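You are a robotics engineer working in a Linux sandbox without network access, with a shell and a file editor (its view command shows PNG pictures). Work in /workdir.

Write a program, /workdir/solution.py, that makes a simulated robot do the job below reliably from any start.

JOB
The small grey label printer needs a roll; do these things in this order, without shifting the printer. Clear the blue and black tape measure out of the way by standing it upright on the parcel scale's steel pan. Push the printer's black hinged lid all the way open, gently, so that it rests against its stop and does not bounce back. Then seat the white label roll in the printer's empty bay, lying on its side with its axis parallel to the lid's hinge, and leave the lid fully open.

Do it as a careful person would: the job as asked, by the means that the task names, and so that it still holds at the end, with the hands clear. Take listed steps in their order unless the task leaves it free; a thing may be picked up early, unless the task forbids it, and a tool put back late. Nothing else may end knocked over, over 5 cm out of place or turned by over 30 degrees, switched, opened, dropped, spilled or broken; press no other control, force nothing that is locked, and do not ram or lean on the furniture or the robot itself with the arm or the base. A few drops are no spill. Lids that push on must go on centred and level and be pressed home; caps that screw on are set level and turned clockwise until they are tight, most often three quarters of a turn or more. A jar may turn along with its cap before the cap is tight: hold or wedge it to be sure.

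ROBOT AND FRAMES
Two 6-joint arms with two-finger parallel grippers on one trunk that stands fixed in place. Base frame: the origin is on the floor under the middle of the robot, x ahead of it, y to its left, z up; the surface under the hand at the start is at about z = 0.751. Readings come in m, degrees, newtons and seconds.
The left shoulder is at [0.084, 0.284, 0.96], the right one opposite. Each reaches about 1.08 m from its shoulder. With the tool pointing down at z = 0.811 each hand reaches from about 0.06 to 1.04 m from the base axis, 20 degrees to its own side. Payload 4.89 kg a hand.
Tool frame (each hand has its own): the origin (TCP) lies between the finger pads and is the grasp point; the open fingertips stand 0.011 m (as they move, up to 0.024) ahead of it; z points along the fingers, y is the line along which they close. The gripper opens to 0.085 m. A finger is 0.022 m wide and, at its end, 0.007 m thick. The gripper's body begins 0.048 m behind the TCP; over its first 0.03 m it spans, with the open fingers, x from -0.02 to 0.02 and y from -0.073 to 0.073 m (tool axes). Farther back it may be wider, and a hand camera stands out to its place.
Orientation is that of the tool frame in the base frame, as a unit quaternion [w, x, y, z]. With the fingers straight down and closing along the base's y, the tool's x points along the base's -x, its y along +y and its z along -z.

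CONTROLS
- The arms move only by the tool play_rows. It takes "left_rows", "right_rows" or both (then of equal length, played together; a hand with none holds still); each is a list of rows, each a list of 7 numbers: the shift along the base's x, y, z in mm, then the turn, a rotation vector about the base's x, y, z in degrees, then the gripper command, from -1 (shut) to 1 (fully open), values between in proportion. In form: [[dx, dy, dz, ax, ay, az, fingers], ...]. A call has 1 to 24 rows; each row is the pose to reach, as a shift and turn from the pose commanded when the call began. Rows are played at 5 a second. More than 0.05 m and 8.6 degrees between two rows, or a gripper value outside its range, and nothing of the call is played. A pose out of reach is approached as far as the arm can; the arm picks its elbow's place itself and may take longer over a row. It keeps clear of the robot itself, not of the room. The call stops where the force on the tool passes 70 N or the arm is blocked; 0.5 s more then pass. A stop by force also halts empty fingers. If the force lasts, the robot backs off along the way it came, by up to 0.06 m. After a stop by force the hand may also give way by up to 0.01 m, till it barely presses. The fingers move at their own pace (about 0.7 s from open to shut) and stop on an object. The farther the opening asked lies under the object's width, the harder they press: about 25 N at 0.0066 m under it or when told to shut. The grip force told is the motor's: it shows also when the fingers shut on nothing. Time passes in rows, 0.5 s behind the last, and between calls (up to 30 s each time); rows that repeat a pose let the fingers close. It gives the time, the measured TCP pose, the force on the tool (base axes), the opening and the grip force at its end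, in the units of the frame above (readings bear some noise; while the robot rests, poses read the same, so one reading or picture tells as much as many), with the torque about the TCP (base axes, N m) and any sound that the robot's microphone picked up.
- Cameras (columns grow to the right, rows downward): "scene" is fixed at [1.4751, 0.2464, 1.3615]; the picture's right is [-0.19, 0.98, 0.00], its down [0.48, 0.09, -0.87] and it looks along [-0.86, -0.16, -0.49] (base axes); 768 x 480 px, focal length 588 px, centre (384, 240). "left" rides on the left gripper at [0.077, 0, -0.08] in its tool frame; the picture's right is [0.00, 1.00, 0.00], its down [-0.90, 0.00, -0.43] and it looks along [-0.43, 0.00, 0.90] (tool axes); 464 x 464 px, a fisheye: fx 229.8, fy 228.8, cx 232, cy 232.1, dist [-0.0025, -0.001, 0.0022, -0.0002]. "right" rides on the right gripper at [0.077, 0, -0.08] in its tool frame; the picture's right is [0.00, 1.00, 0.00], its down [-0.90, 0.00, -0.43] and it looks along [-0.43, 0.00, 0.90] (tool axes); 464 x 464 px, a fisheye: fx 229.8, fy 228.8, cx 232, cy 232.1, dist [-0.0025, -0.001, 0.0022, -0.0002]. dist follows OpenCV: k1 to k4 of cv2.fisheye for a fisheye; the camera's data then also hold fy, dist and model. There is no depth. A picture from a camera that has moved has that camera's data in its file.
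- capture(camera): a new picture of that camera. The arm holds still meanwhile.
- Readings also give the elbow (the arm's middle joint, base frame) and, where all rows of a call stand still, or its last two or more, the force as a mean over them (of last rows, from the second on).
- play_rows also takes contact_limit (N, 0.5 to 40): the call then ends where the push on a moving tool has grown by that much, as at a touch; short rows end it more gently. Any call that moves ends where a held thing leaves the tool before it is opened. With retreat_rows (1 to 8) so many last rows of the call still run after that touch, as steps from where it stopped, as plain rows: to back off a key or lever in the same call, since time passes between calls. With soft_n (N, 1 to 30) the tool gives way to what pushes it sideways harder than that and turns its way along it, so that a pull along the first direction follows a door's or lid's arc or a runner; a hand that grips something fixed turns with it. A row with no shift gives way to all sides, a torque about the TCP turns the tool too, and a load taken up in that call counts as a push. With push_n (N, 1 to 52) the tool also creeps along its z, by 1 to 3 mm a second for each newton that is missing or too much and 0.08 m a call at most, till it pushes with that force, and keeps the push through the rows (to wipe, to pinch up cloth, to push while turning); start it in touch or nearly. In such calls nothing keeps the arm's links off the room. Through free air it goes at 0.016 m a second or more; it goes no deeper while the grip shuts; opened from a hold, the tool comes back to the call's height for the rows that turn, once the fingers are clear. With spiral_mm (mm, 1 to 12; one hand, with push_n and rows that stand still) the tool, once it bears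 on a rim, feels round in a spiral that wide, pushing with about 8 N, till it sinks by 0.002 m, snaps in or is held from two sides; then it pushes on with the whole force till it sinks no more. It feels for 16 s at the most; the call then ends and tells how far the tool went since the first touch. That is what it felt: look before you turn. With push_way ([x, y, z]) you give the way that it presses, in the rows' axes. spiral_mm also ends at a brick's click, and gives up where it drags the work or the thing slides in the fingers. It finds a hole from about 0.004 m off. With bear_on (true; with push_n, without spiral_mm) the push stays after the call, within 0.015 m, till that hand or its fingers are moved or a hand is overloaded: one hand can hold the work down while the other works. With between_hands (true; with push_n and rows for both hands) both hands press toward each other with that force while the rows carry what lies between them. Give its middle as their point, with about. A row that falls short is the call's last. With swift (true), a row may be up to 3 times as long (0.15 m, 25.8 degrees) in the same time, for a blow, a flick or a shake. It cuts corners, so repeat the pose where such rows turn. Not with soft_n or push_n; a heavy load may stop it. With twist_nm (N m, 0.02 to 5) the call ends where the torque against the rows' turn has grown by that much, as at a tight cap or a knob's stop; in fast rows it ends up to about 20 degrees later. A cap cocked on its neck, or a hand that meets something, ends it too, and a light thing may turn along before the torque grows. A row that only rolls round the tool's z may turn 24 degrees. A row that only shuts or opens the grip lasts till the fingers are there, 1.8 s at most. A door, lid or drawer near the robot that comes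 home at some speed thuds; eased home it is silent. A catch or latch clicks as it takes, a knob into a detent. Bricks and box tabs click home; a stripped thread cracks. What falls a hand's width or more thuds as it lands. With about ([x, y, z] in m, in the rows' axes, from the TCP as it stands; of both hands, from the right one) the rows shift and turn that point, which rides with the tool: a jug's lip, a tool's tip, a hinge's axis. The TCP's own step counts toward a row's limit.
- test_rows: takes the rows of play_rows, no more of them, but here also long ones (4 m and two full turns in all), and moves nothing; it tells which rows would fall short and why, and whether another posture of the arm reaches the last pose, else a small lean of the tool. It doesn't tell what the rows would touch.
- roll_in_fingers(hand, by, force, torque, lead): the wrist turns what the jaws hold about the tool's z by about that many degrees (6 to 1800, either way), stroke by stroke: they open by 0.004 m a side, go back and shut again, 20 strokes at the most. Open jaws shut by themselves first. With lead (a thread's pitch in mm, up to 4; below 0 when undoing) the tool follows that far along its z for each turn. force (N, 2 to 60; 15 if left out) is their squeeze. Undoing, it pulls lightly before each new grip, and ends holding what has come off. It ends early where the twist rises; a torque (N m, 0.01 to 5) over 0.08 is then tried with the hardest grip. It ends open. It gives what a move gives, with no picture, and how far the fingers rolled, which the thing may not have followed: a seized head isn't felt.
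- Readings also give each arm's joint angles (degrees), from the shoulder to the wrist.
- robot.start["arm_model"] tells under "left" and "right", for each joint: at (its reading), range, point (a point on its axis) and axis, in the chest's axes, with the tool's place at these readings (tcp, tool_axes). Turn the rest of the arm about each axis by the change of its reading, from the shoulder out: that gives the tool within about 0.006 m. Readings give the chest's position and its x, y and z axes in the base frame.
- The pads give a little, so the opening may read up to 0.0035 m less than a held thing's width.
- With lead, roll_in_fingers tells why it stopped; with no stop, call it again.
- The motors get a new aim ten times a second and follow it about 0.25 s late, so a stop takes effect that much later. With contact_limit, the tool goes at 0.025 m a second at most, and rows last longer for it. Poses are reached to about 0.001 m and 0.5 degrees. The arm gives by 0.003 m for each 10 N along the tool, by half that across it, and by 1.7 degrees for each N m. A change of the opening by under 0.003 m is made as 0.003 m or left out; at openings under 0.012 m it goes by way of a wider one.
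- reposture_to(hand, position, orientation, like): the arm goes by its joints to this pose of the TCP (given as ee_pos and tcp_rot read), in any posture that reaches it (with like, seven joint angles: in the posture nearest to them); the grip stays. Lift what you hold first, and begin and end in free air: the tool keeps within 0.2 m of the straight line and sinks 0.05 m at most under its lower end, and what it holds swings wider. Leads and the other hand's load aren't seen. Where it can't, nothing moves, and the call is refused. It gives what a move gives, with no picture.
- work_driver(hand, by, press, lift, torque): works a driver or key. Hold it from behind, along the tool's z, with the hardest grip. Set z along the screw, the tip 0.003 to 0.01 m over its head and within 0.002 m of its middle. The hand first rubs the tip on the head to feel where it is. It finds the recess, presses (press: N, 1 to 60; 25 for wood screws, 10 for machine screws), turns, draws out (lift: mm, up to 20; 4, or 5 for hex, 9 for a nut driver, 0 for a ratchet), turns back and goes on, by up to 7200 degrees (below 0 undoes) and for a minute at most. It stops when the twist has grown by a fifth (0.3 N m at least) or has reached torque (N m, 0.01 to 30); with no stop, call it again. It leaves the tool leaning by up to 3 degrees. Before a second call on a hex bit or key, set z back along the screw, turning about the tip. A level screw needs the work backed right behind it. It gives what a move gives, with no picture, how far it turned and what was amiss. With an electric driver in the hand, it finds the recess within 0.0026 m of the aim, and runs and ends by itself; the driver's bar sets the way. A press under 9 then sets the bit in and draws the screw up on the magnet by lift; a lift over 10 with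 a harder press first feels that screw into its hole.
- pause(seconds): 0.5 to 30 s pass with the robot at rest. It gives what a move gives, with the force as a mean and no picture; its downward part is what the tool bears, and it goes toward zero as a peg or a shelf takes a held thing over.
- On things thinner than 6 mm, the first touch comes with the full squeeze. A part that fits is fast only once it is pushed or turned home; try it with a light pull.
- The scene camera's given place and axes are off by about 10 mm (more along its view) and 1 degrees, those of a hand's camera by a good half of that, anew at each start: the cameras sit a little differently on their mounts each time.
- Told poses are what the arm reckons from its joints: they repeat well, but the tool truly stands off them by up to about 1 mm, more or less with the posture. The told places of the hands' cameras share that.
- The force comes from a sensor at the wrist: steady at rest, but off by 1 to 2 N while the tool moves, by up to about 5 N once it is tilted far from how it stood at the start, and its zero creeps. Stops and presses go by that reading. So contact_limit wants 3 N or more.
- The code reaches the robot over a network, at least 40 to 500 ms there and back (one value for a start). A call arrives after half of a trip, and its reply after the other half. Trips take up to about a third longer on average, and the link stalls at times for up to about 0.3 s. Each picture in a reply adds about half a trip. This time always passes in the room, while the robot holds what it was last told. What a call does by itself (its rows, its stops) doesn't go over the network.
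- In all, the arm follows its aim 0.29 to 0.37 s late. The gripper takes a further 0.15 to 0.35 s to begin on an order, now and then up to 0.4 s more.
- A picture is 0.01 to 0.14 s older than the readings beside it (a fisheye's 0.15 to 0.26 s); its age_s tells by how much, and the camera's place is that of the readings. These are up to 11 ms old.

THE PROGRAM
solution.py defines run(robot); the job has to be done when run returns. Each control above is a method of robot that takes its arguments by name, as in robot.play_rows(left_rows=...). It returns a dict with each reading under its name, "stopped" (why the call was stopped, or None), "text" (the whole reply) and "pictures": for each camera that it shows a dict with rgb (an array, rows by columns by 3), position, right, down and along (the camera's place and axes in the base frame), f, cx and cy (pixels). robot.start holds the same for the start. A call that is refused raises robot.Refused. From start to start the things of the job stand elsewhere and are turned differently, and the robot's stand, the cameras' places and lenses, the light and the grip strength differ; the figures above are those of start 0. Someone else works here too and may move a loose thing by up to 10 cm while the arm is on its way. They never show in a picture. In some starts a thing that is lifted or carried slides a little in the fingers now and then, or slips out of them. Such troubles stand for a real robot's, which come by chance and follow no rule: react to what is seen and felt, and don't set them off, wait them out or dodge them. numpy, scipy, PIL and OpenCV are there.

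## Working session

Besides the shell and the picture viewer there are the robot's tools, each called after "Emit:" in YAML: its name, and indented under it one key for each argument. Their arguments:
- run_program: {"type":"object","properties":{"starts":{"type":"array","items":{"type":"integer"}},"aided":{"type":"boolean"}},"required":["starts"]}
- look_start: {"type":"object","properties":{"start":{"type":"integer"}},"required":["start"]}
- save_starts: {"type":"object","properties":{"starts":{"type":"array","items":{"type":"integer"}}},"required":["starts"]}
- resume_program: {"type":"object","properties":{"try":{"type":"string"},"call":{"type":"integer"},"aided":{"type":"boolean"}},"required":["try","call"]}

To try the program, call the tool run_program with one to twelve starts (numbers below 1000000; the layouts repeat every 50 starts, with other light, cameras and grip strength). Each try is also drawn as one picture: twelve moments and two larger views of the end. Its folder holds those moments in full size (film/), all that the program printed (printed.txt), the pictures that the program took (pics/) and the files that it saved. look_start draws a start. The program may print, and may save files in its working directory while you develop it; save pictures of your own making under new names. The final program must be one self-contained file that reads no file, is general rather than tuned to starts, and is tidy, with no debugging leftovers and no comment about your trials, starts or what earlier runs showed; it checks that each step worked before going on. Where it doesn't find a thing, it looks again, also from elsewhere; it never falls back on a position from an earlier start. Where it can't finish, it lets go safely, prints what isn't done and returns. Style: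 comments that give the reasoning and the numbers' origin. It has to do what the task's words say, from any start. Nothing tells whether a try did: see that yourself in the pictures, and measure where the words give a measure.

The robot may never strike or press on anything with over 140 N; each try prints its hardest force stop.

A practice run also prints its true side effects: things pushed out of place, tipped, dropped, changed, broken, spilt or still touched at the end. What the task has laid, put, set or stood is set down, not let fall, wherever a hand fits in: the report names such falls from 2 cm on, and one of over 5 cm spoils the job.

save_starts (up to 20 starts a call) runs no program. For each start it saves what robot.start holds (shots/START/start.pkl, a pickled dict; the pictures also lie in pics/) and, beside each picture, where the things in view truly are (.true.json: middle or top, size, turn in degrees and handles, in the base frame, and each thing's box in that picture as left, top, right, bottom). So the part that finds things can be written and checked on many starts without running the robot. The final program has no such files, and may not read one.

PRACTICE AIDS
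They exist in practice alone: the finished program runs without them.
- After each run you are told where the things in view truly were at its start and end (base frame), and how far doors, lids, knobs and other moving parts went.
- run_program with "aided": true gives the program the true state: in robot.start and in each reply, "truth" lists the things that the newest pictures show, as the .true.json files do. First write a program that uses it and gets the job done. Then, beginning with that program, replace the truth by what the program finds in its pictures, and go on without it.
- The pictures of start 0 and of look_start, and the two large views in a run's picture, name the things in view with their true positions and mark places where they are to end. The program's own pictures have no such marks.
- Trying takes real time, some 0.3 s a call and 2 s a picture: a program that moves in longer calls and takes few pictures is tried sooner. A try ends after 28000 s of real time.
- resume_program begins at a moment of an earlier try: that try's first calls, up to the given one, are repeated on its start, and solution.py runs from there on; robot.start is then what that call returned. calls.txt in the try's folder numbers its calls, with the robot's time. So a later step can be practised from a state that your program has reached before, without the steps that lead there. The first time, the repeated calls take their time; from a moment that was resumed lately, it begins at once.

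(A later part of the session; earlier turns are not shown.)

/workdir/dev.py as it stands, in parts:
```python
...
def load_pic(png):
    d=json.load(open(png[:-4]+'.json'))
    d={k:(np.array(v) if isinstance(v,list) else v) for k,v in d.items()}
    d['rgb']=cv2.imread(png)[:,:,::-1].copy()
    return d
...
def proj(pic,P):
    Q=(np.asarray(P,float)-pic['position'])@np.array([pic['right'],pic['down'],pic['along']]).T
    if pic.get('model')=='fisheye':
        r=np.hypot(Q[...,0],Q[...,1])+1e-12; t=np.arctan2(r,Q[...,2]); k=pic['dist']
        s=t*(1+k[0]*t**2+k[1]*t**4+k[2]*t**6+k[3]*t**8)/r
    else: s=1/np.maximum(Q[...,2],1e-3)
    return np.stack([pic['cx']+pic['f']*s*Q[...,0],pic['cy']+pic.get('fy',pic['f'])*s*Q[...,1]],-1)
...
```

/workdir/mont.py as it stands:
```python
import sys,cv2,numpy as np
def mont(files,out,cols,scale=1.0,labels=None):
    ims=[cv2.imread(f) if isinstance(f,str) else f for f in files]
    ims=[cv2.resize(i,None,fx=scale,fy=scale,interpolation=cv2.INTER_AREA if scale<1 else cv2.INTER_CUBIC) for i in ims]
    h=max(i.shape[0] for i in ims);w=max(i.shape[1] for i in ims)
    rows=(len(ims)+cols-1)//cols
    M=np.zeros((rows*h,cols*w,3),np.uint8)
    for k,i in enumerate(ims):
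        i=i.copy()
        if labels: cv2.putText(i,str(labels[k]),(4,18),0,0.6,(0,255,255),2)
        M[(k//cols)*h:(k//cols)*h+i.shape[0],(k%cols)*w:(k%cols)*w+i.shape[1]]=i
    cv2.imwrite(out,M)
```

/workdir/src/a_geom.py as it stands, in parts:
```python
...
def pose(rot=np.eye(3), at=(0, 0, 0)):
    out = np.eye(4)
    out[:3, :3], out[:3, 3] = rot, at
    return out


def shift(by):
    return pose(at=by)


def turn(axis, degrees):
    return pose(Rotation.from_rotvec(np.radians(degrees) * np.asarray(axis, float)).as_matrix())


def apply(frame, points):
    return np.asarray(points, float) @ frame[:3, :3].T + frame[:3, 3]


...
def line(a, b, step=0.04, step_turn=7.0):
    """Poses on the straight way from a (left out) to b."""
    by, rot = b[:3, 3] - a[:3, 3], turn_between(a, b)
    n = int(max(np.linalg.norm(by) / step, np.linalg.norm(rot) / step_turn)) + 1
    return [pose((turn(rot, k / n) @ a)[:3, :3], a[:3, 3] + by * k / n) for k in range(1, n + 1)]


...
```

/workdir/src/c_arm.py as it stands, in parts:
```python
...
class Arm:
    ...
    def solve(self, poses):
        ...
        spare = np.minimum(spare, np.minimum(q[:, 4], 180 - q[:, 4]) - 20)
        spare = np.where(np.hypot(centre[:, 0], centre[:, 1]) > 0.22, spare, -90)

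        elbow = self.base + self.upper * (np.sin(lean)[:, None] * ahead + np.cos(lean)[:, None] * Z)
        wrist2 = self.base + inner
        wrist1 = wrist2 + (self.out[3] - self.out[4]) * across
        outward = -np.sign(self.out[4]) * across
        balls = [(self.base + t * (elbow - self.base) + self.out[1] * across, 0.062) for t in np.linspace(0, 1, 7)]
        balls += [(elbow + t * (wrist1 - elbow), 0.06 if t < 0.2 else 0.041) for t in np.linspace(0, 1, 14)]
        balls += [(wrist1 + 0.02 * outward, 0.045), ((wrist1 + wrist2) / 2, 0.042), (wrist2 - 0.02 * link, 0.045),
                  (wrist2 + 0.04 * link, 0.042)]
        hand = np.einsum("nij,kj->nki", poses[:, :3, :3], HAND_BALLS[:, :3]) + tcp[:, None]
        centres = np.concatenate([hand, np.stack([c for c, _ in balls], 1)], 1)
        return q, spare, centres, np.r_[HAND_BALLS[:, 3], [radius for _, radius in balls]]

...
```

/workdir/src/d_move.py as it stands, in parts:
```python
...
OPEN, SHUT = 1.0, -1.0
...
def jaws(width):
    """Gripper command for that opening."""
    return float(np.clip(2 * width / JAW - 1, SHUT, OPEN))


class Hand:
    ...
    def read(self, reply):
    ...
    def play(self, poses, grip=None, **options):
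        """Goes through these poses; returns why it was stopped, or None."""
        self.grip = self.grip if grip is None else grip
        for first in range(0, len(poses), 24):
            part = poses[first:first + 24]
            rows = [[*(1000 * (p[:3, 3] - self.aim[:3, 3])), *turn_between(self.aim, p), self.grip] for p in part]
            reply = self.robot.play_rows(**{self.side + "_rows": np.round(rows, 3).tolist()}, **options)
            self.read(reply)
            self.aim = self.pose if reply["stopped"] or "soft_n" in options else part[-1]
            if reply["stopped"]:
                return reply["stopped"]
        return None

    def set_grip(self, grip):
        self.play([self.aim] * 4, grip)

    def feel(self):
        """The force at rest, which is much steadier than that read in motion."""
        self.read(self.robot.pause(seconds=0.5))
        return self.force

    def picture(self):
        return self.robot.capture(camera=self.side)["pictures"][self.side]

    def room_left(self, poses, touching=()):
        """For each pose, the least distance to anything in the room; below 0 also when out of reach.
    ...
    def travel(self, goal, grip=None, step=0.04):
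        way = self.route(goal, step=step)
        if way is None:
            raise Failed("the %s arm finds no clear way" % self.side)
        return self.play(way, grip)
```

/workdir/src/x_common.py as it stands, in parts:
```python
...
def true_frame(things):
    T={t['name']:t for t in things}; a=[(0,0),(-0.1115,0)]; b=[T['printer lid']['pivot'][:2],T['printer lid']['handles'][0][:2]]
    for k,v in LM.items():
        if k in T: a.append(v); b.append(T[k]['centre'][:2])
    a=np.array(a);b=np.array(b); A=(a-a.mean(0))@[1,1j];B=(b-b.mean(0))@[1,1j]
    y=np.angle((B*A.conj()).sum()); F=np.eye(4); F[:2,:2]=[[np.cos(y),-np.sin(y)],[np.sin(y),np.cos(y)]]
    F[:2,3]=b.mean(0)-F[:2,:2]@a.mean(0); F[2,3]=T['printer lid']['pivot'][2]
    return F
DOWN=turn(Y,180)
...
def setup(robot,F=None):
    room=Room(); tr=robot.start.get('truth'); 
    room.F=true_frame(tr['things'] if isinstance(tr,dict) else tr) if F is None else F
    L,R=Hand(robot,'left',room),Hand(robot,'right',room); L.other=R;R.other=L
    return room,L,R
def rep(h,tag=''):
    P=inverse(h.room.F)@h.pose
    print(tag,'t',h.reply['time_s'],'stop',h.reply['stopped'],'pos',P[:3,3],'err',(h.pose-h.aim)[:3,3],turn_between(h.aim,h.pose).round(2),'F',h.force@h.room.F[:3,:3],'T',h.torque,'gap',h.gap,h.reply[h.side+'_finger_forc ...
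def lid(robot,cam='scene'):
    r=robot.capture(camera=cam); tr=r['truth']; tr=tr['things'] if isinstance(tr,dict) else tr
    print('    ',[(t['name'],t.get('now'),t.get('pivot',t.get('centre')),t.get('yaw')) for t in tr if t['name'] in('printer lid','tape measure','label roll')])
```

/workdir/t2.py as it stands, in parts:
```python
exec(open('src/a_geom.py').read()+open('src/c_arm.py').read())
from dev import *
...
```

Emit:
run_program:
  starts: [0]
  aided: true

```text
start 0: the program ran to its end; ended at 51 s after 29 calls; force stops 1, the hardest at 70 N; side effects: tape measure tipped; printer lid was not taken as far as it goes; picture: runs/003_start0/film.png
truly, at the start (base frame, m): tape measure middle [0.889, 0.233, 0.908], turned -88.0 degrees; scale platter top [0.848, -0.099, 0.812], turned -88.0 degrees; printer lid middle [0.888, 0.233, 0.869], turned to -0.0 degrees (shut 0.0, open 100.0); label roll middle [0.359, 0.141, 0.791], turned 122.0 degrees; bench lamp switch middle [0.506, 0.455, 1.144], turned to 8.0 degrees (shut -8.0, open 8.0); daylight lamp box middle [0.565, -0.32, 0.864], turned -88.0 degrees; short carton flap middle [0.818, -0.366, 1.048], turned to 120.0 degrees (shut 0.0, open 120.0); tare button middle [0.686, -0.167, 0.799], slid to -0.0 (shut 0.0, open 0.003); scale switch middle [0.689, -0.233, 0.799], turned to 8.0 degrees (shut -8.0, open 8.0); cleaning rag middle [0.385, 0.334, 0.752], its own corners [[0.244, 0.375, 0.751], [0.245, 0.372, 0.753], [0.501, 0.417, 0.753], [0.501, 0.419, 0.752]], 52% lying open; daylight lamp box middle [0.569, -0.455, 0.864], turned -83.0 degrees
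truly, at the end (base frame, m): tape measure middle [0.845, 0.111, 0.839], turned -96.0 degrees; printer lid middle [0.888, 0.234, 0.869], turned to -0.0 degrees (shut 0.0, open 100.0); label roll middle [0.359, 0.141, 0.791], turned 122.0 degrees; printer switch middle [0.777, 0.184, 0.878], turned to -8.0 degrees (shut -8.0, open 8.0); print button middle [0.773, 0.274, 0.878], slid to -0.0 (shut 0.0, open 0.003); label printer middle [0.806, 0.23, 0.814], turned -87.0 degrees; label printer cord middle [0.84, 0.38, 0.761]; label printer plug middle [0.82, 0.468, 0.824], turned 2.0 degrees; long carton flap middle [0.681, -0.636, 1.053], turned to 120.0 degrees (shut 0.0, open 120.0); parcel scale middle [0.818, -0.1, 0.783], turned -88.0 degrees; daylight lamp box middle [0.569, -0.455, 0.864], turned -83.0 degrees; daylight lamp box middle [0.565, -0.32, 0.864], turned -88.0 degrees; daylight lamp box middle [0.577, -0.59, 0.864], turned -92.0 degrees; short carton flap middle [0.818, -0.366, 1.048], turned to 120.0 degrees (shut 0.0, open 120.0)
truly, parts that move: printer lid turns from 0 (shut) to 100 (open) degrees: -0 at the start, -0 to -0 on the way, -0 at the end; bench lamp switch turns from -8 (shut) to 8 (open) degrees: 8 at the start, 8 to 8 on the way, 8 at the end; short carton flap turns from 0 (shut) to 120 (open) degrees: 120 at the start, 120 to 120 on the way, 120 at the end; tare button slides from 0 (shut) to 3 (open) mm: -0 at the start, -0 to -0 on the way, -0 at the end; scale switch turns from -8 (shut) to 8 (open) degrees: 8 at the start, 8 to 8 on the way, 8 at the end; long carton flap turns from 0 (shut) to 120 (open) degrees: 120 at the start, 120 to 120 on the way, 120 at the end; printer switch turns from -8 (shut) to 8 (open) degrees: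 -8 at the start, -8 to -8 on the way, -8 at the end; print button slides from 0 (shut) to 3 (open) mm: -0 at the start, -0 to 1.7 on the way, -0 at the end
one pos [-0.1085 -0.1408  0.001 ] err [ 0.0276  0.1003 -0.001 ] [-0.2  -0.3  -0.09] F [ 0.731   0.7718 -2.7   ] T [-0.08  0.09  0.01] gap 0.0319 25.2
 t 34.6 stop stopped in row 7 (left hand): the force on the tool changed by as much as was asked; the commanded pose now lies on the row's line, as far along as the tool got pos [-0.1088 -0.1416 -0.0061] err [0. 0. 0.] [0. 0. 0.] F [ 0.0276  0.6995 -1.3   ] T [-0.14  0.04 -0.01] gap 0.0319 24.5
time_s: 34.6
left_ee_pos: [0.8463, 0.0894, 0.8629]
left_tcp_rot: [-0.121, 0.71, -0.683, -0.122]
left_force: [0.0, 0.7, -1.3]
left_ft_torque: [-0.14, 0.04, -0.01]
left_finger_gap: 0.0319
left_finger_force: 24.5
left_joint angles: [18.9, 66.3, 0.0, 27.7, 86.9, 108.5, 112.3]
left_elbow: [0.426, 0.287, 1.1309]
right_ee_pos: [0.4199, -0.45, 1.2199]
right_tcp_rot: [0.0, 0.001, 1.0, -0.001]
right_force: [0.8, 0.0, -0.4]
right_ft_torque: [0.01, 0.12, 0.0]
right_finger_gap: 0.0852
right_finger_force: 0.1
right_joint angles: [-26.5, -19.7, 0.0, 94.7, 75.0, 90.0, -26.4]
right_elbow: [-0.0649, -0.3501, 1.3602]
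left joints allow a turn about the tool's z of: [280.0, -60.0]
chest position: [0.0, 0.0001, 0.9601]
chest axes: [[1.0, 0.0, 0.0], [0.0, 1.0, 0.0], [0.0, 0.0, 1.0]]
stopped in row 7 (left hand): the force on the tool changed by as much as was asked; the commanded pose now lies on the row's line, as far along as the tool got
 t 36.0 stop None pos [-0.1087 -0.1415 -0.0061] err [0.0001 0.0001 0.    ] [0. 0. 0.] F [ 0.7271  0.6718 -2.3   ] T [-0.09  0.09  0.01] gap 0.0319 25.0
 t 38.2 stop None pos [-0.1087 -0.1415 -0.0061] err [0.0001 0.0001 0.    ] [0. 0. 0.] F [0.4273 0.6837 0.1   ] T [-0.08  0.05 -0.01] gap 0.0605 0.1
 t 40.2 stop None pos [-0.1244 -0.1847  0.0595] err [ 0.0134  0.0558 -0.0825] [-0.3  -0.37 -0.19] F [1.0189 0.4602 0.    ] T [-0.04  0.15  0.03] gap 0.0605 0.1
     [('tape measure', None, [0.845, 0.111, 0.839], -97.0), ('printer lid', -0.0, [0.95, 0.237, 0.869], None), ('label roll', None, [0.359, 0.141, 0.791], 122.0)]
[0.0181]
 t 44.8 stop stopped in row 10 (left hand): the force on the tool passed its limit at 70 N (the readings are from after the stop); the commanded pose is now the measured one pos [-0.1299  0.0387  0.0314] err [0. 0. 0.] [0. 0. 0.] F [ 0.2682 -0.8112  3.6   ] T [-0.19  0.18  0.03] gap 0.0857 0.4
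[0.0218]
 t 50.4 stop None pos [-0.1002 -0.0003  0.0893] err [-0.0002 -0.0004 -0.0007] [-0.08  0.11 -0.26] F [0.7192 0.472  0.3   ] T [-0.08  0.1   0.03] gap 0.0852 0.0
[-0.0034 -0.0017 -0.0343]
```

```bash
cd /workdir; cat runs/003_start0/printed.txt | grep -v "^\(left\|right\|chest\)" | head -40; cut -c1-260 runs/003_start0/calls.txt; ls runs/003_start0 runs/003_start0/*/
```

```text
[[0.9992219603097409, -0.03943949840906458, 0.0, 0.9494394887093682], [0.03943949840906458, 0.9992219603097409, 0.0, 0.23519716437747848], [0.0, 0.0, 1.0, 0.869], [0.0, 0.0, 0.0, 1.0]]
None
time_s: 3.0
[0.0713]
 t 7.2 stop None pos [-0.16   -0.1203  0.2198] err [ 0.     -0.0003 -0.0002] [-0.08  0.34 -0.09] F [0.2314 0.7915 0.6   ] T [-0.14  0.08 -0.04] gap 0.0852 0.0
[0.0547]
 t 9.6 stop None pos [-0.1304 -0.0198  0.1301] err [-0.0004  0.0002  0.0001] [ 0.16  0.05 -0.  ] F [0.355  1.3871 0.7   ] T [-0.21  0.07 -0.06] gap 0.0852 0.0
[-0.012]
 t 15.6 stop None pos [-0.0611  0.0004  0.1487] err [-0.0011  0.0004 -0.0013] [-0.46 -0.22 -0.16] F [ 1.2543  1.3516 -0.6   ] T [-0.14  0.16  0.04] gap 0.0852 0.1
[0.0081]
 t 18.1 stop None pos [-0.0606  0.0002  0.0518] err [-0.0006  0.0002 -0.0002] [-0.2   0.    0.05] F [0.8152 0.3681 0.    ] T [-0.04  0.11  0.03] gap 0.0605 0.2
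     [('tape measure', None, [0.889, 0.233, 0.908], -88.0), ('printer lid', -0.0, [0.949, 0.235, 0.869], None), ('label roll', None, [0.359, 0.141, 0.791], 122.0)]
shut t 21.7 stop None pos [-0.0605  0.0001  0.0519] err [-0.0005  0.0001 -0.0001] [-0.21  0.01 -0.04] F [0.7231 0.5719 0.1   ] T [-0.04  0.12  0.04] gap 0.0319 24.8
lifted t 25.6 stop None pos [-0.0599 -0.      0.0921] err [ 0.0001 -0.      0.0001] [-0.21  0.01 -0.04] F [ 1.1425  1.0558 -3.1   ] T [-0.1   0.15  0.02] gap 0.0319 24.7
 t 28.4 stop None pos [-0.1085 -0.1421  0.0911] err [ 0.0276  0.099  -0.0009] [-0.13 -0.22 -0.08] F [ 0.9309  0.7639 -2.4   ] T [-0.1   0.12  0.02] gap 0.0319 25.1
 t 32.3 stop None pos [-0.1085 -0.1408  0.001 ] err [ 0.0276  0.1003 -0.001 ] [-0.2  -0.3  -0.09] F [ 0.731   0.7718 -2.7   ] T [-0.08  0.09  0.01] gap 0.0319 25.2
 t 34.6 stop stopped in row 7 (left hand): the force on the tool changed by as much as was asked; the commanded pose now lies on the row's line, as far along as the tool got pos [-0.1088 -0.1416 -0.0061] err [0. 0. 0.] [0. 0. 0.] F [ 0.0276  0.6995 -1.3   ] T [-0.14  0.04 -0.01] gap 0.0319 24.5
time_s: 34.6
stopped in row 7 (left hand): the force on the tool changed by as much as was asked; the commanded pose now lies on the row's line, as far along as the tool got
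 t 36.0 stop None pos [-0.1087 -0.1415 -0.0061] err [0.0001 0.0001 0.    ] [0. 0. 0.] F [ 0.7271  0.6718 -2.3   ] T [-0.09  0.09  0.01] gap 0.0319 25.0
 t 38.2 stop None pos [-0.1087 -0.1415 -0.0061] err [0.0001 0.0001 0.    ] [0. 0. 0.] F [0.4273 0.6837 0.1   ] T [-0.08  0.05 -0.01] gap 0.0605 0.1
 t 40.2 stop None pos [-0.1244 -0.1847  0.0595] err [ 0.0134  0.0558 -0.0825] [-0.3  -0.37 -0.19] F [1.0189 0.4602 0.    ] T [-0.04  0.15  0.03] gap 0.0605 0.1
     [('tape measure', None, [0.845, 0.111, 0.839], -97.0), ('printer lid', -0.0, [0.95, 0.237, 0.869], None), ('label roll', None, [0.359, 0.141, 0.791], 122.0)]
[0.0181]
 t 44.8 stop stopped in row 10 (left hand): the force on the tool passed its limit at 70 N (the readings are from after the stop); the commanded pose is now the measured one pos [-0.1299  0.0387  0.0314] err [0. 0. 0.] [0. 0. 0.] F [ 0.2682 -0.8112  3.6   ] T [-0.19  0.18  0.03] gap 0.0857 0.4
[0.0218]
 t 50.4 stop None pos [-0.1002 -0.0003  0.0893] err [-0.0002 -0.0004 -0.0007] [-0.08  0.11 -0.26] F [0.7192 0.472  0.3   ] T [-0.08  0.1   0.03] gap 0.0852 0.0
[-0.0034 -0.0017 -0.0343]
1 3.0 s play_rows
2 7.2 s play_rows
3 7.6 s capture
4 9.6 s play_rows
5 10.0 s capture
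6 15.6 s play_rows
7 16.0 s capture
8 18.1 s play_rows
9 18.5 s capture
10 19.1 s capture
11 21.7 s play_rows
12 22.1 s capture
13 24.2 s play_rows
14 25.6 s pause
15 26.0 s capture
16 28.4 s play_rows
17 28.8 s capture
18 30.9 s play_rows
19 32.3 s pause
20 34.6 s play_rows
21 36.0 s pause
22 38.2 s play_rows
23 40.2 s play_rows
24 40.6 s capture
25 41.2 s capture
26 44.8 s play_rows
27 45.1 s capture
28 50.4 s play_rows
29 50.8 s capture
runs/003_start0:
calls.txt
film
film.png
pics
printed.txt
solution.py

runs/003_start0/film/:
00_0s.png
01_7s.png
02_16s.png
03_16s.png
04_19s.png
05_24s.png
06_31s.png
07_36s.png
08_41s.png
09_41s.png
10_50s.png
11_51s.png

runs/003_start0/pics/:
000_left.json
000_left.png
000_right.json
000_right.png
000_scene.json
000_scene.png
004_left.json
004_left.png
006_left.json
006_left.png
009_left.json
009_left.png
011_scene.json
011_scene.png
012_left.json
012_left.png
014_left.json
014_left.png
018_left.json
018_left.png
020_left.json
020_left.png
029_scene.json
029_scene.png
030_left.json
030_left.png
032_left.json
032_left.png
035_left.json
035_left.png
```

View /workdir/runs/003_start0/film.png

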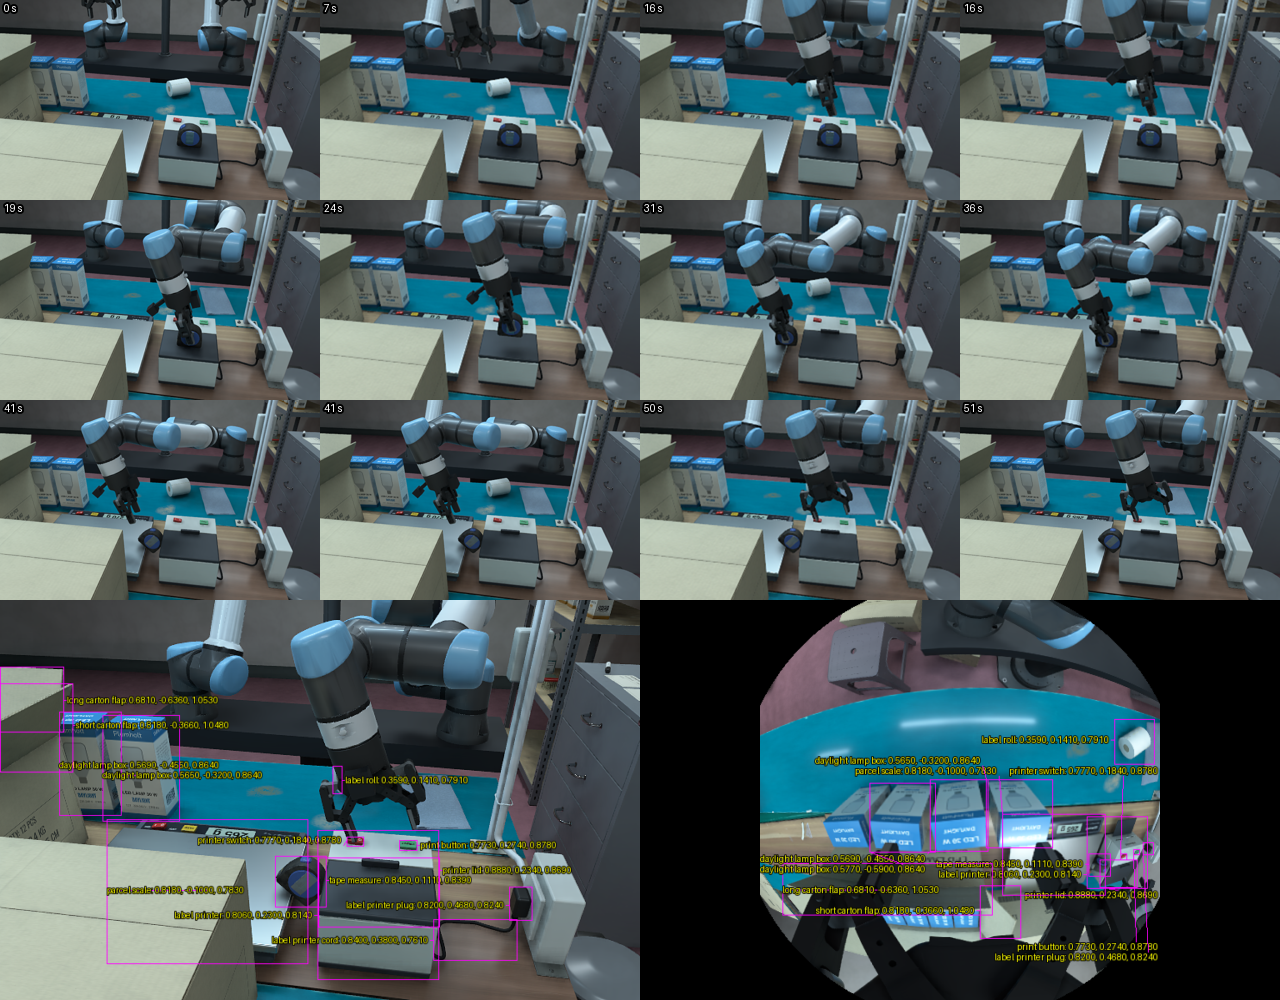

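```bash
cd /workdir; python3 -c "
from dev import *
mont([f'runs/003_start0/pics/{k:03d}_left.png' for k in (4,6,9,12,18,35)],'v/a.png',3,1.4)"
```

```text
(no output)
```

View /workdir/v/a.png

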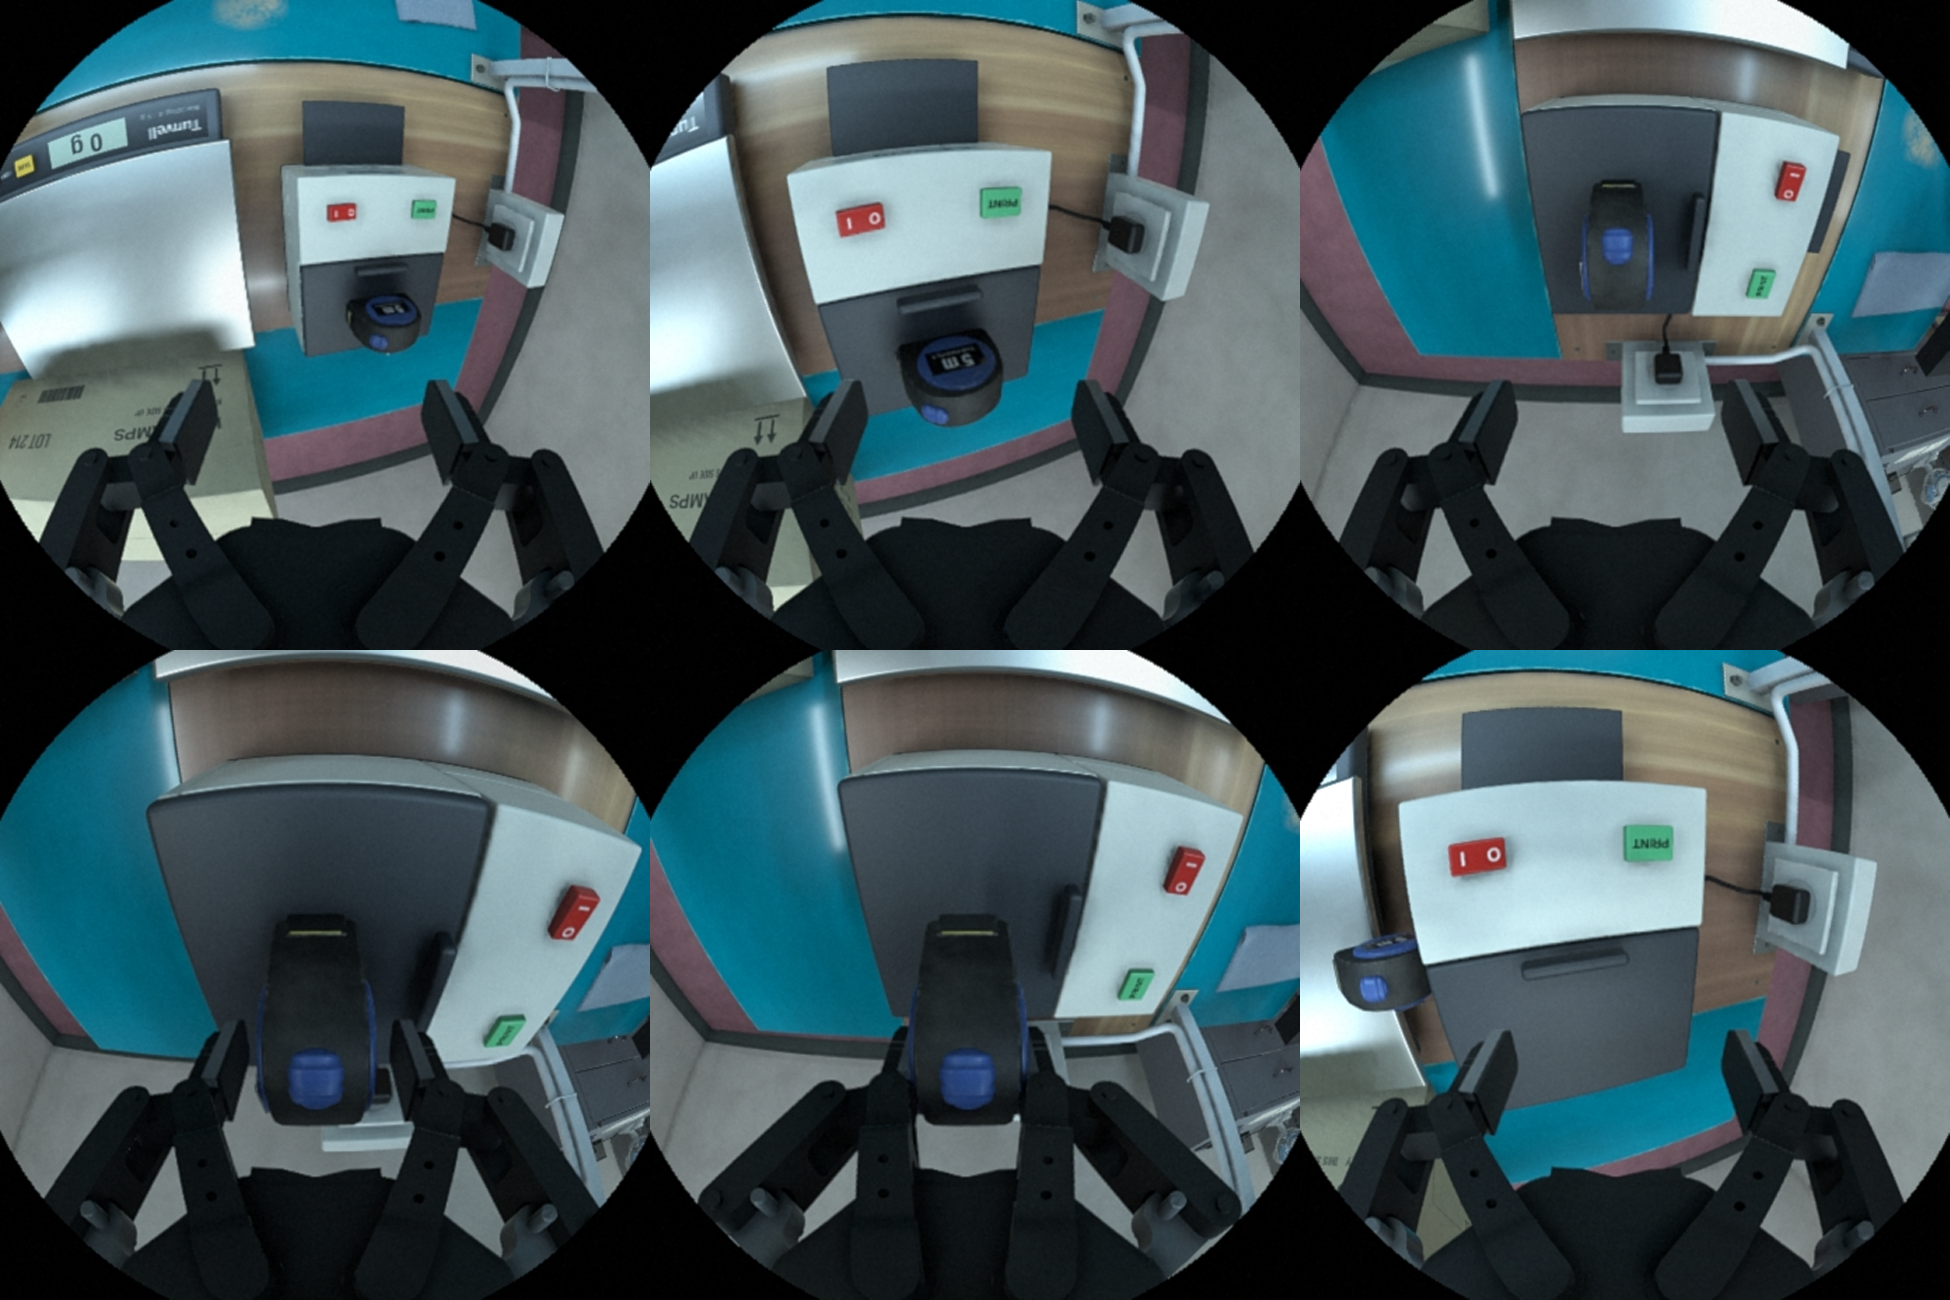

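```bash
cd /workdir; python3 - <<'E'
s=open('src/d_move.py').read()
s=s.replace("""            self.aim = self.pose if reply["stopped"] or "soft_n" in options else part[-1]
            if reply["stopped"]:
                return reply["stopped"]
""","""            # A row out of reach is cut short without a stop being told, so compare for oneself.
            short = np.linalg.norm((self.pose - part[-1])[:3, 3]) > 0.012 and "soft_n" not in options
            stopped = reply["stopped"] or ("fell short" if short else None)
            self.aim = self.pose if stopped or "soft_n" in options else part[-1]
            if stopped:
                return stopped
""")
open('src/d_move.py','w').write(s)
s=open('src/c_arm.py').read()
s=s.replace("""        balls += [(elbow + t * (wrist1 - elbow), 0.06 if t < 0.2 else 0.041) for t in np.linspace(0, 1, 14)]
        balls += [(wrist1""","""        balls += [(elbow + t * (wrist1 - elbow), 0.04) for t in np.linspace(0, 1, 16)]
        balls += [(elbow - 0.02 * outward, 0.06), (wrist1""")
open('src/c_arm.py','w').write(s)
E
cat >> dev.py <<'E'
def ortho(pic,F,u0,u1,v0,v1,z,res):
    U,V=np.meshgrid(np.arange(u0,u1,res),np.arange(v0,v1,res),indexing='ij')
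    P=np.stack([U,V,U*0+z],-1)@F[:3,:3].T+F[:3,3]
    uv=proj(pic,P).astype(np.float32)
    return cv2.remap(pic['rgb'][:,:,::-1].copy(),uv[...,0],uv[...,1],cv2.INTER_CUBIC)
def gam(im,g=0.6): return (255*(im/255.)**g).astype(np.uint8)
E
python3 -c "
from dev import *
F=true_frame(0)
mont([gam(ortho(load_pic(f'runs/003_start0/pics/{k:03d}_left.png'),F,-0.24,0.03,-0.1,0.1,0.005,0.0004)) for k in (6,9,35)],'v/a.png',3)"
cat > src/x1.py <<'E'
def tip(w): return 0.011+np.sqrt(0.0571**2-(w/2-0.005)**2)-0.0435
def go(h,G,step=0.02,touch=('printer','tape'),**k):
    w=line(h.aim,G,step); m=h.room_left(w,touch).min()
    assert m>-0.004,m
    return h.play(w,**k)
def run(robot):
    room,L,R=setup(robot); F=room.F; print(F.tolist())
    h=L
    R.travel(pose(DOWN[:3,:3],(0.42,-0.45,1.22)))
    room.extra=[('tape',(-0.08,-0.04,-0.04,0.04,0,0.075))]
    for p,rx,ry,rz in [((-0.16,-0.12,0.22),15,-10,0),((-0.13,-0.02,0.13),20,-10,0),((-0.07,0,0.12),20,0,90)]:
        G=F@shift(p)@turn(X,rx)@turn(Y,ry)@turn(Z,rz)@DOWN
        print(h.room_left(G)); h.travel(G); rep(h); h.picture()
    G=F@shift((-0.06,0,0.052))@turn(X,20)@turn(Z,90)@DOWN
    go(h,G,grip=jaws(0.06)); h.set_grip(SHUT)
    go(h,shift((0,0,0.04))@G,0.01)
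    room.extra=[]
    G2=F@shift((-0.12,-0.28,0.092))@turn(Z,-110)@turn(X,20)@turn(Z,90)@DOWN
    h.travel(G2); rep(h)
    go(h,shift((0,0,-0.09))@G2)
    go(h,shift((0,0,-0.11))@G2,0.002,contact_limit=3); rep(h); h.feel(); rep(h)
    h.set_grip(jaws(0.06)); rep(h)
    go(h,G2); rep(h); lid(robot)
    for p,rx,ry,rz in [((-0.10,0.03,0.09),20,0,90),((-0.13,-0.04,0.09),10,0,-90),((-0.11,0.0,0.07),0,-25,0)]:
        G=F@shift(p)@turn(X,rx)@turn(Y,ry)@turn(Z,rz)@DOWN
        print(h.room_left(G)); h.travel(G,OPEN); rep(h); h.picture()
    def P(a,b): # lid angle, tool tilt: near pad corner 1.5 mm over the lid
        return F@shift(apply(turn(Y,a),(-0.114,0,0.007)))@turn(Y,b)@DOWN@shift((-0.011,0,-tip(0.06)))
    go(h,P(0,-25),0.01,grip=jaws(0.078)); h.feel(); rep(h,'at rib'); h.picture()
    h.set_grip(jaws(0.05)); h.feel(); rep(h,'shut'); h.picture()
    a0=0
    for a in (5,15,30,45):
        h.play([P(x,-25+x*0.3) for x in np.linspace(a0,a,7)[1:]]); rep(h,a); h.feel(); rep(h,a); a0=a
    lid(robot); h.picture()
    h.play([P(x,-25+x*0.3) for x in np.linspace(45,38,5)[1:]]); h.feel(); rep(h,'back')
    h.set_grip(OPEN); h.feel(); rep(h); lid(robot); h.picture()
E
cat src/a_geom.py src/c_arm.py src/d_move.py src/x_common.py src/x1.py > solution.py
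```

```text
(no output)
```

View /workdir/v/a.png

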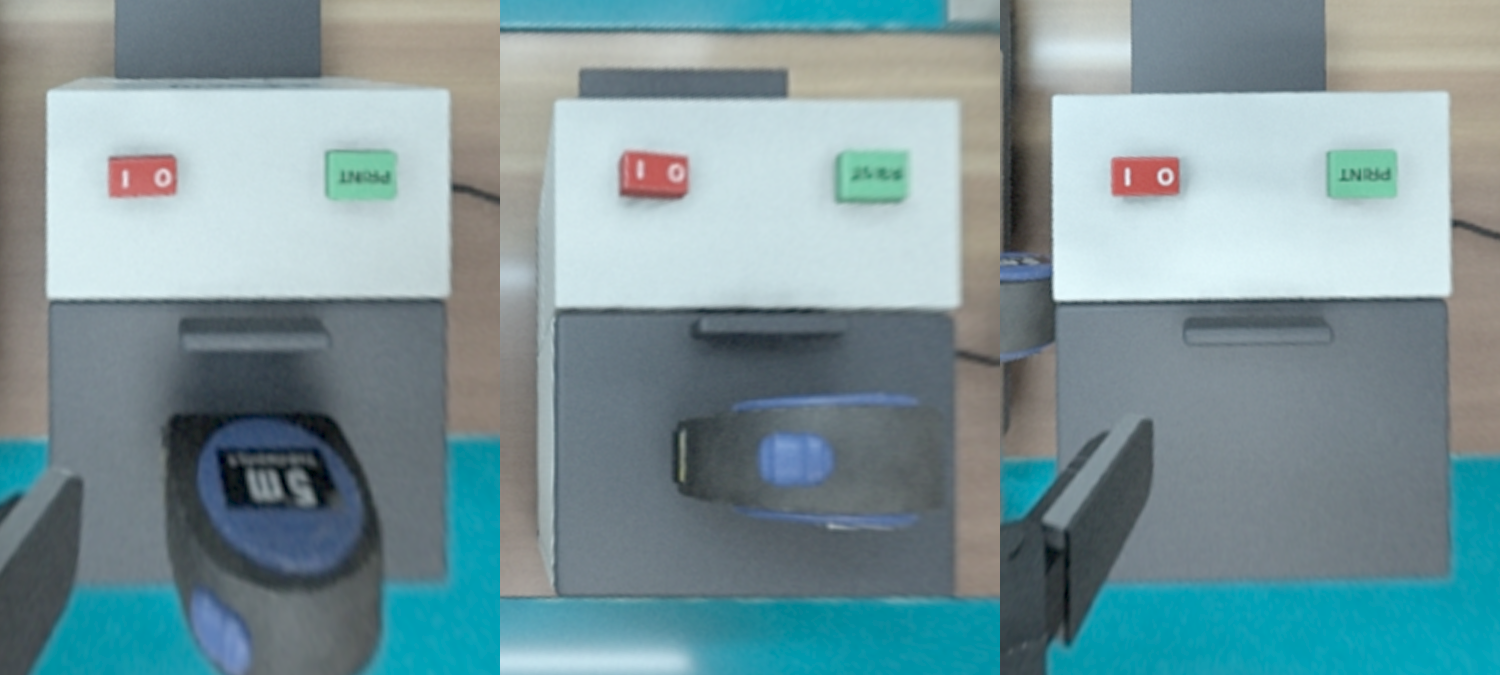

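Emit:
run_program:
  starts: [39]
  aided: true

```text
start 39: the program ran to its end; ended at 82 s after 46 calls; force stops 0; side effects: printer lid was not taken as far as it goes; picture: runs/004_start39/film.png
truly, at the start (base frame, m): tape measure middle [0.889, 0.243, 0.901], turned -91.0 degrees; scale platter top [0.844, -0.112, 0.805], turned -90.0 degrees; printer lid middle [0.887, 0.243, 0.862], turned to -0.0 degrees (shut 0.0, open 100.0); label roll middle [0.486, -0.029, 0.784], turned -2.0 degrees; bench lamp switch middle [0.519, 0.488, 1.137], turned to 8.0 degrees (shut -8.0, open 8.0); cleaning rag middle [0.392, 0.374, 0.745], its own corners [[0.253, 0.423, 0.745], [0.255, 0.42, 0.746], [0.512, 0.45, 0.746], [0.513, 0.452, 0.745]], 52% lying open; daylight lamp box middle [0.532, -0.29, 0.857], turned -91.0 degrees; print button middle [0.775, 0.29, 0.871], slid to -0.0 (shut 0.0, open 0.003); short carton flap middle [0.782, -0.351, 1.041], turned to 120.0 degrees (shut 0.0, open 120.0)
truly, at the end (base frame, m): tape measure middle [0.824, -0.036, 0.838], turned 159.0 degrees; printer lid middle [0.887, 0.243, 0.865], turned to 2.6 degrees (shut 0.0, open 100.0); label roll middle [0.486, -0.029, 0.784], turned -2.0 degrees; printer switch middle [0.773, 0.2, 0.871], turned to -8.0 degrees (shut -8.0, open 8.0); print button middle [0.774, 0.29, 0.871], slid to -0.0 (shut 0.0, open 0.003); label printer middle [0.804, 0.244, 0.807], turned -91.0 degrees; label printer cord middle [0.848, 0.392, 0.755]; label printer plug middle [0.834, 0.481, 0.817], turned -1.0 degrees; long carton flap middle [0.628, -0.612, 1.046], turned to 120.0 degrees (shut 0.0, open 120.0); daylight lamp box middle [0.527, -0.425, 0.857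], turned -86.0 degrees; daylight lamp box middle [0.527, -0.56, 0.857], turned -95.0 degrees; parcel scale middle [0.814, -0.112, 0.776], turned -90.0 degrees; daylight lamp box middle [0.532, -0.29, 0.857], turned -91.0 degrees; short carton flap middle [0.782, -0.351, 1.041], turned to 120.0 degrees (shut 0.0, open 120.0); daylight lamp box middle [0.523, -0.69, 0.857], turned -88.0 degrees; long carton flap middle [1.061, -0.161, 0.992], turned to -0.2 degrees (shut 0.0, open 120.0)
truly, parts that move: printer lid turns from 0 (shut) to 100 (open) degrees: -0 at the start, -0 to 45.4 on the way, 2.6 at the end; bench lamp switch turns from -8 (shut) to 8 (open) degrees: 8 at the start, 8 to 8 on the way, 8 at the end; print button slides from 0 (shut) to 3 (open) mm: -0 at the start, -0 to -0 on the way, -0 at the end; short carton flap turns from 0 (shut) to 120 (open) degrees: 120 at the start, 120 to 120 on the way, 120 at the end; long carton flap turns from 0 (shut) to 120 (open) degrees: 120 at the start, 120 to 120 on the way, 120 at the end; printer switch turns from -8 (shut) to 8 (open) degrees: -8 at the start, -8 to -8 on the way, -8 at the end; long carton flap turns from 0 (shut) to 120 (open) degrees: 120 at the start, 120 to 120 on the way, 120 at the end; long carton flap turns from 0 (shut) to 120 (open) degrees: -0.2 at the start, -0.2 to -0.2 on the way, -0.2 at the end
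  -0.0918  0.1   ] T [ 0.03  0.05 -0.01] gap 0.0851 0.0
[0.0215]
 t 53.2 stop None pos [-0.1101  0.0006  0.0708] err [-0.      0.0006  0.0008] [-0.09  0.18 -0.02] F [ 0.1287 -1.3977  0.3   ] T [0.18 0.04 0.09] gap 0.0851 0.1
at rib t 56.7 stop None pos [-0.1118 -0.0002  0.0291] err [ 0.0002 -0.0002  0.0004] [0.03 0.18 0.01] F [ 0.3266 -1.2936  0.3   ] T [0.17 0.05 0.09] gap 0.0785 0.1
shut t 60.5 stop None pos [-0.1118  0.      0.029 ] err [0.0002 0.     0.0003] [0.14 0.18 0.03] F [0.3794 1.008  0.2   ] T [-0.3   0.06 -0.02] gap 0.0599 22.8
5 t 62.9 stop None pos [-0.1096  0.0003  0.0391] err [0.0007 0.0002 0.0005] [-0.11 -0.29 -0.02] F [2.4954 0.2512 0.5   ] T [0.32 0.09 0.46] gap 0.0599 21.8
5 t 64.2 stop None pos [-0.1098  0.0002  0.0387] err [0.0005 0.0002 0.0001] [-0.13 -0.15  0.1 ] F [ 3.0137 -0.6383  0.1   ] T [ 0.22  0.05 -0.11] gap 0.0599 22.2
15 t 66.2 stop None pos [-0.1037  0.0002  0.0572] err [ 0.0009  0.0002 -0.0006] [-0.04 -0.12  0.12] F [ 2.4303 -1.4504 -1.5   ] T [0.22 0.03 0.13] gap 0.0599 22.5
15 t 67.5 stop None pos [-0.1037  0.0003  0.0572] err [ 0.0009  0.0003 -0.0006] [-0.16 -0.23  0.1 ] F [ 2.3344 -1.6525 -1.1   ] T [ 0.66 -0.02  0.21] gap 0.0599 22.0
30 t 69.6 stop None pos [-0.0888  0.0003  0.0829] err [ 0.001   0.0003 -0.0013] [-0.08  0.13  0.12] F [ 2.5933  0.3533 -4.3   ] T [0.1  0.06 0.06] gap 0.0599 22.3
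30 t 70.8 stop None pos [-0.0889  0.0003  0.0833] err [ 0.0009  0.0003 -0.0009] [-0.08 -0.1   0.12] F [ 2.4528 -2.5502 -2.7   ] T [ 0.44 -0.03  0.14] gap 0.0599 22.3
45 t 72.9 stop None pos [-0.0678 -0.0001  0.1062] err [ 0.0008 -0.0001 -0.    ] [-0.11  0.14  0.01] F [ 1.2203 -0.9752 -4.3   ] T [ 0.26 -0.08 -0.07] gap 0.0599 22.4
45 t 74.1 stop None pos [-0.0679  0.      0.1062] err [ 0.0007 -0.     -0.    ] [-0.11 -0.09  0.01] F [ 3.2465 -2.2339 -4.    ] T [0.28 0.01 0.09] gap 0.0599 22.0
     [('tape measure', None, [0.824, -0.036, 0.838], 159.0), ('printer lid', 45.4, [0.948, 0.242, 0.863], None), ('label roll', None, [0.486, -0.029, 0.784], -2.0)]
back t 77.7 stop None pos [-0.0783  0.0005  0.0971] err [0.0009 0.0005 0.0005] [ 0.02 -0.18  0.02] F [ 3.8587 -2.8214 -3.4   ] T [ 0.22 -0.03  0.14] gap 0.0599 22.3
 t 81.4 stop None pos [-0.0786  0.0002  0.0975] err [0.0006 0.0002 0.0009] [0.12 0.05 0.15] F [ 0.7204 -0.9854 -0.4   ] T [0.13 0.06 0.03] gap 0.0851 0.0
     [('tape measure', None, [0.824, -0.036, 0.838], 159.0), ('printer lid', 2.6, [0.948, 0.242, 0.862], None), ('label roll', None, [0.486, -0.029, 0.784], -2.0)]
```

```bash
cd /workdir; ls runs/004_start39/pics/*.png | tail -9; python3 -c "
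from dev import *
f=sorted(glob.glob('runs/004_start39/pics/*_left.png'))[-3:]; g=sorted(glob.glob('runs/004_start39/pics/*_scene.png'))[-2:]
mont([gam(cv2.imread(x),0.7) for x in f]+[cv2.resize(gam(cv2.imread(x)[200:480,80:380],0.7),None,fx=1.5,fy=1.5) for x in g],'v/a.png',3,1.3)"
```

```text
runs/004_start39/pics/024_left.png
runs/004_start39/pics/029_left.png
runs/004_start39/pics/032_left.png
runs/004_start39/pics/035_left.png
runs/004_start39/pics/039_left.png
runs/004_start39/pics/050_scene.png
runs/004_start39/pics/051_left.png
runs/004_start39/pics/057_scene.png
runs/004_start39/pics/058_left.png
```

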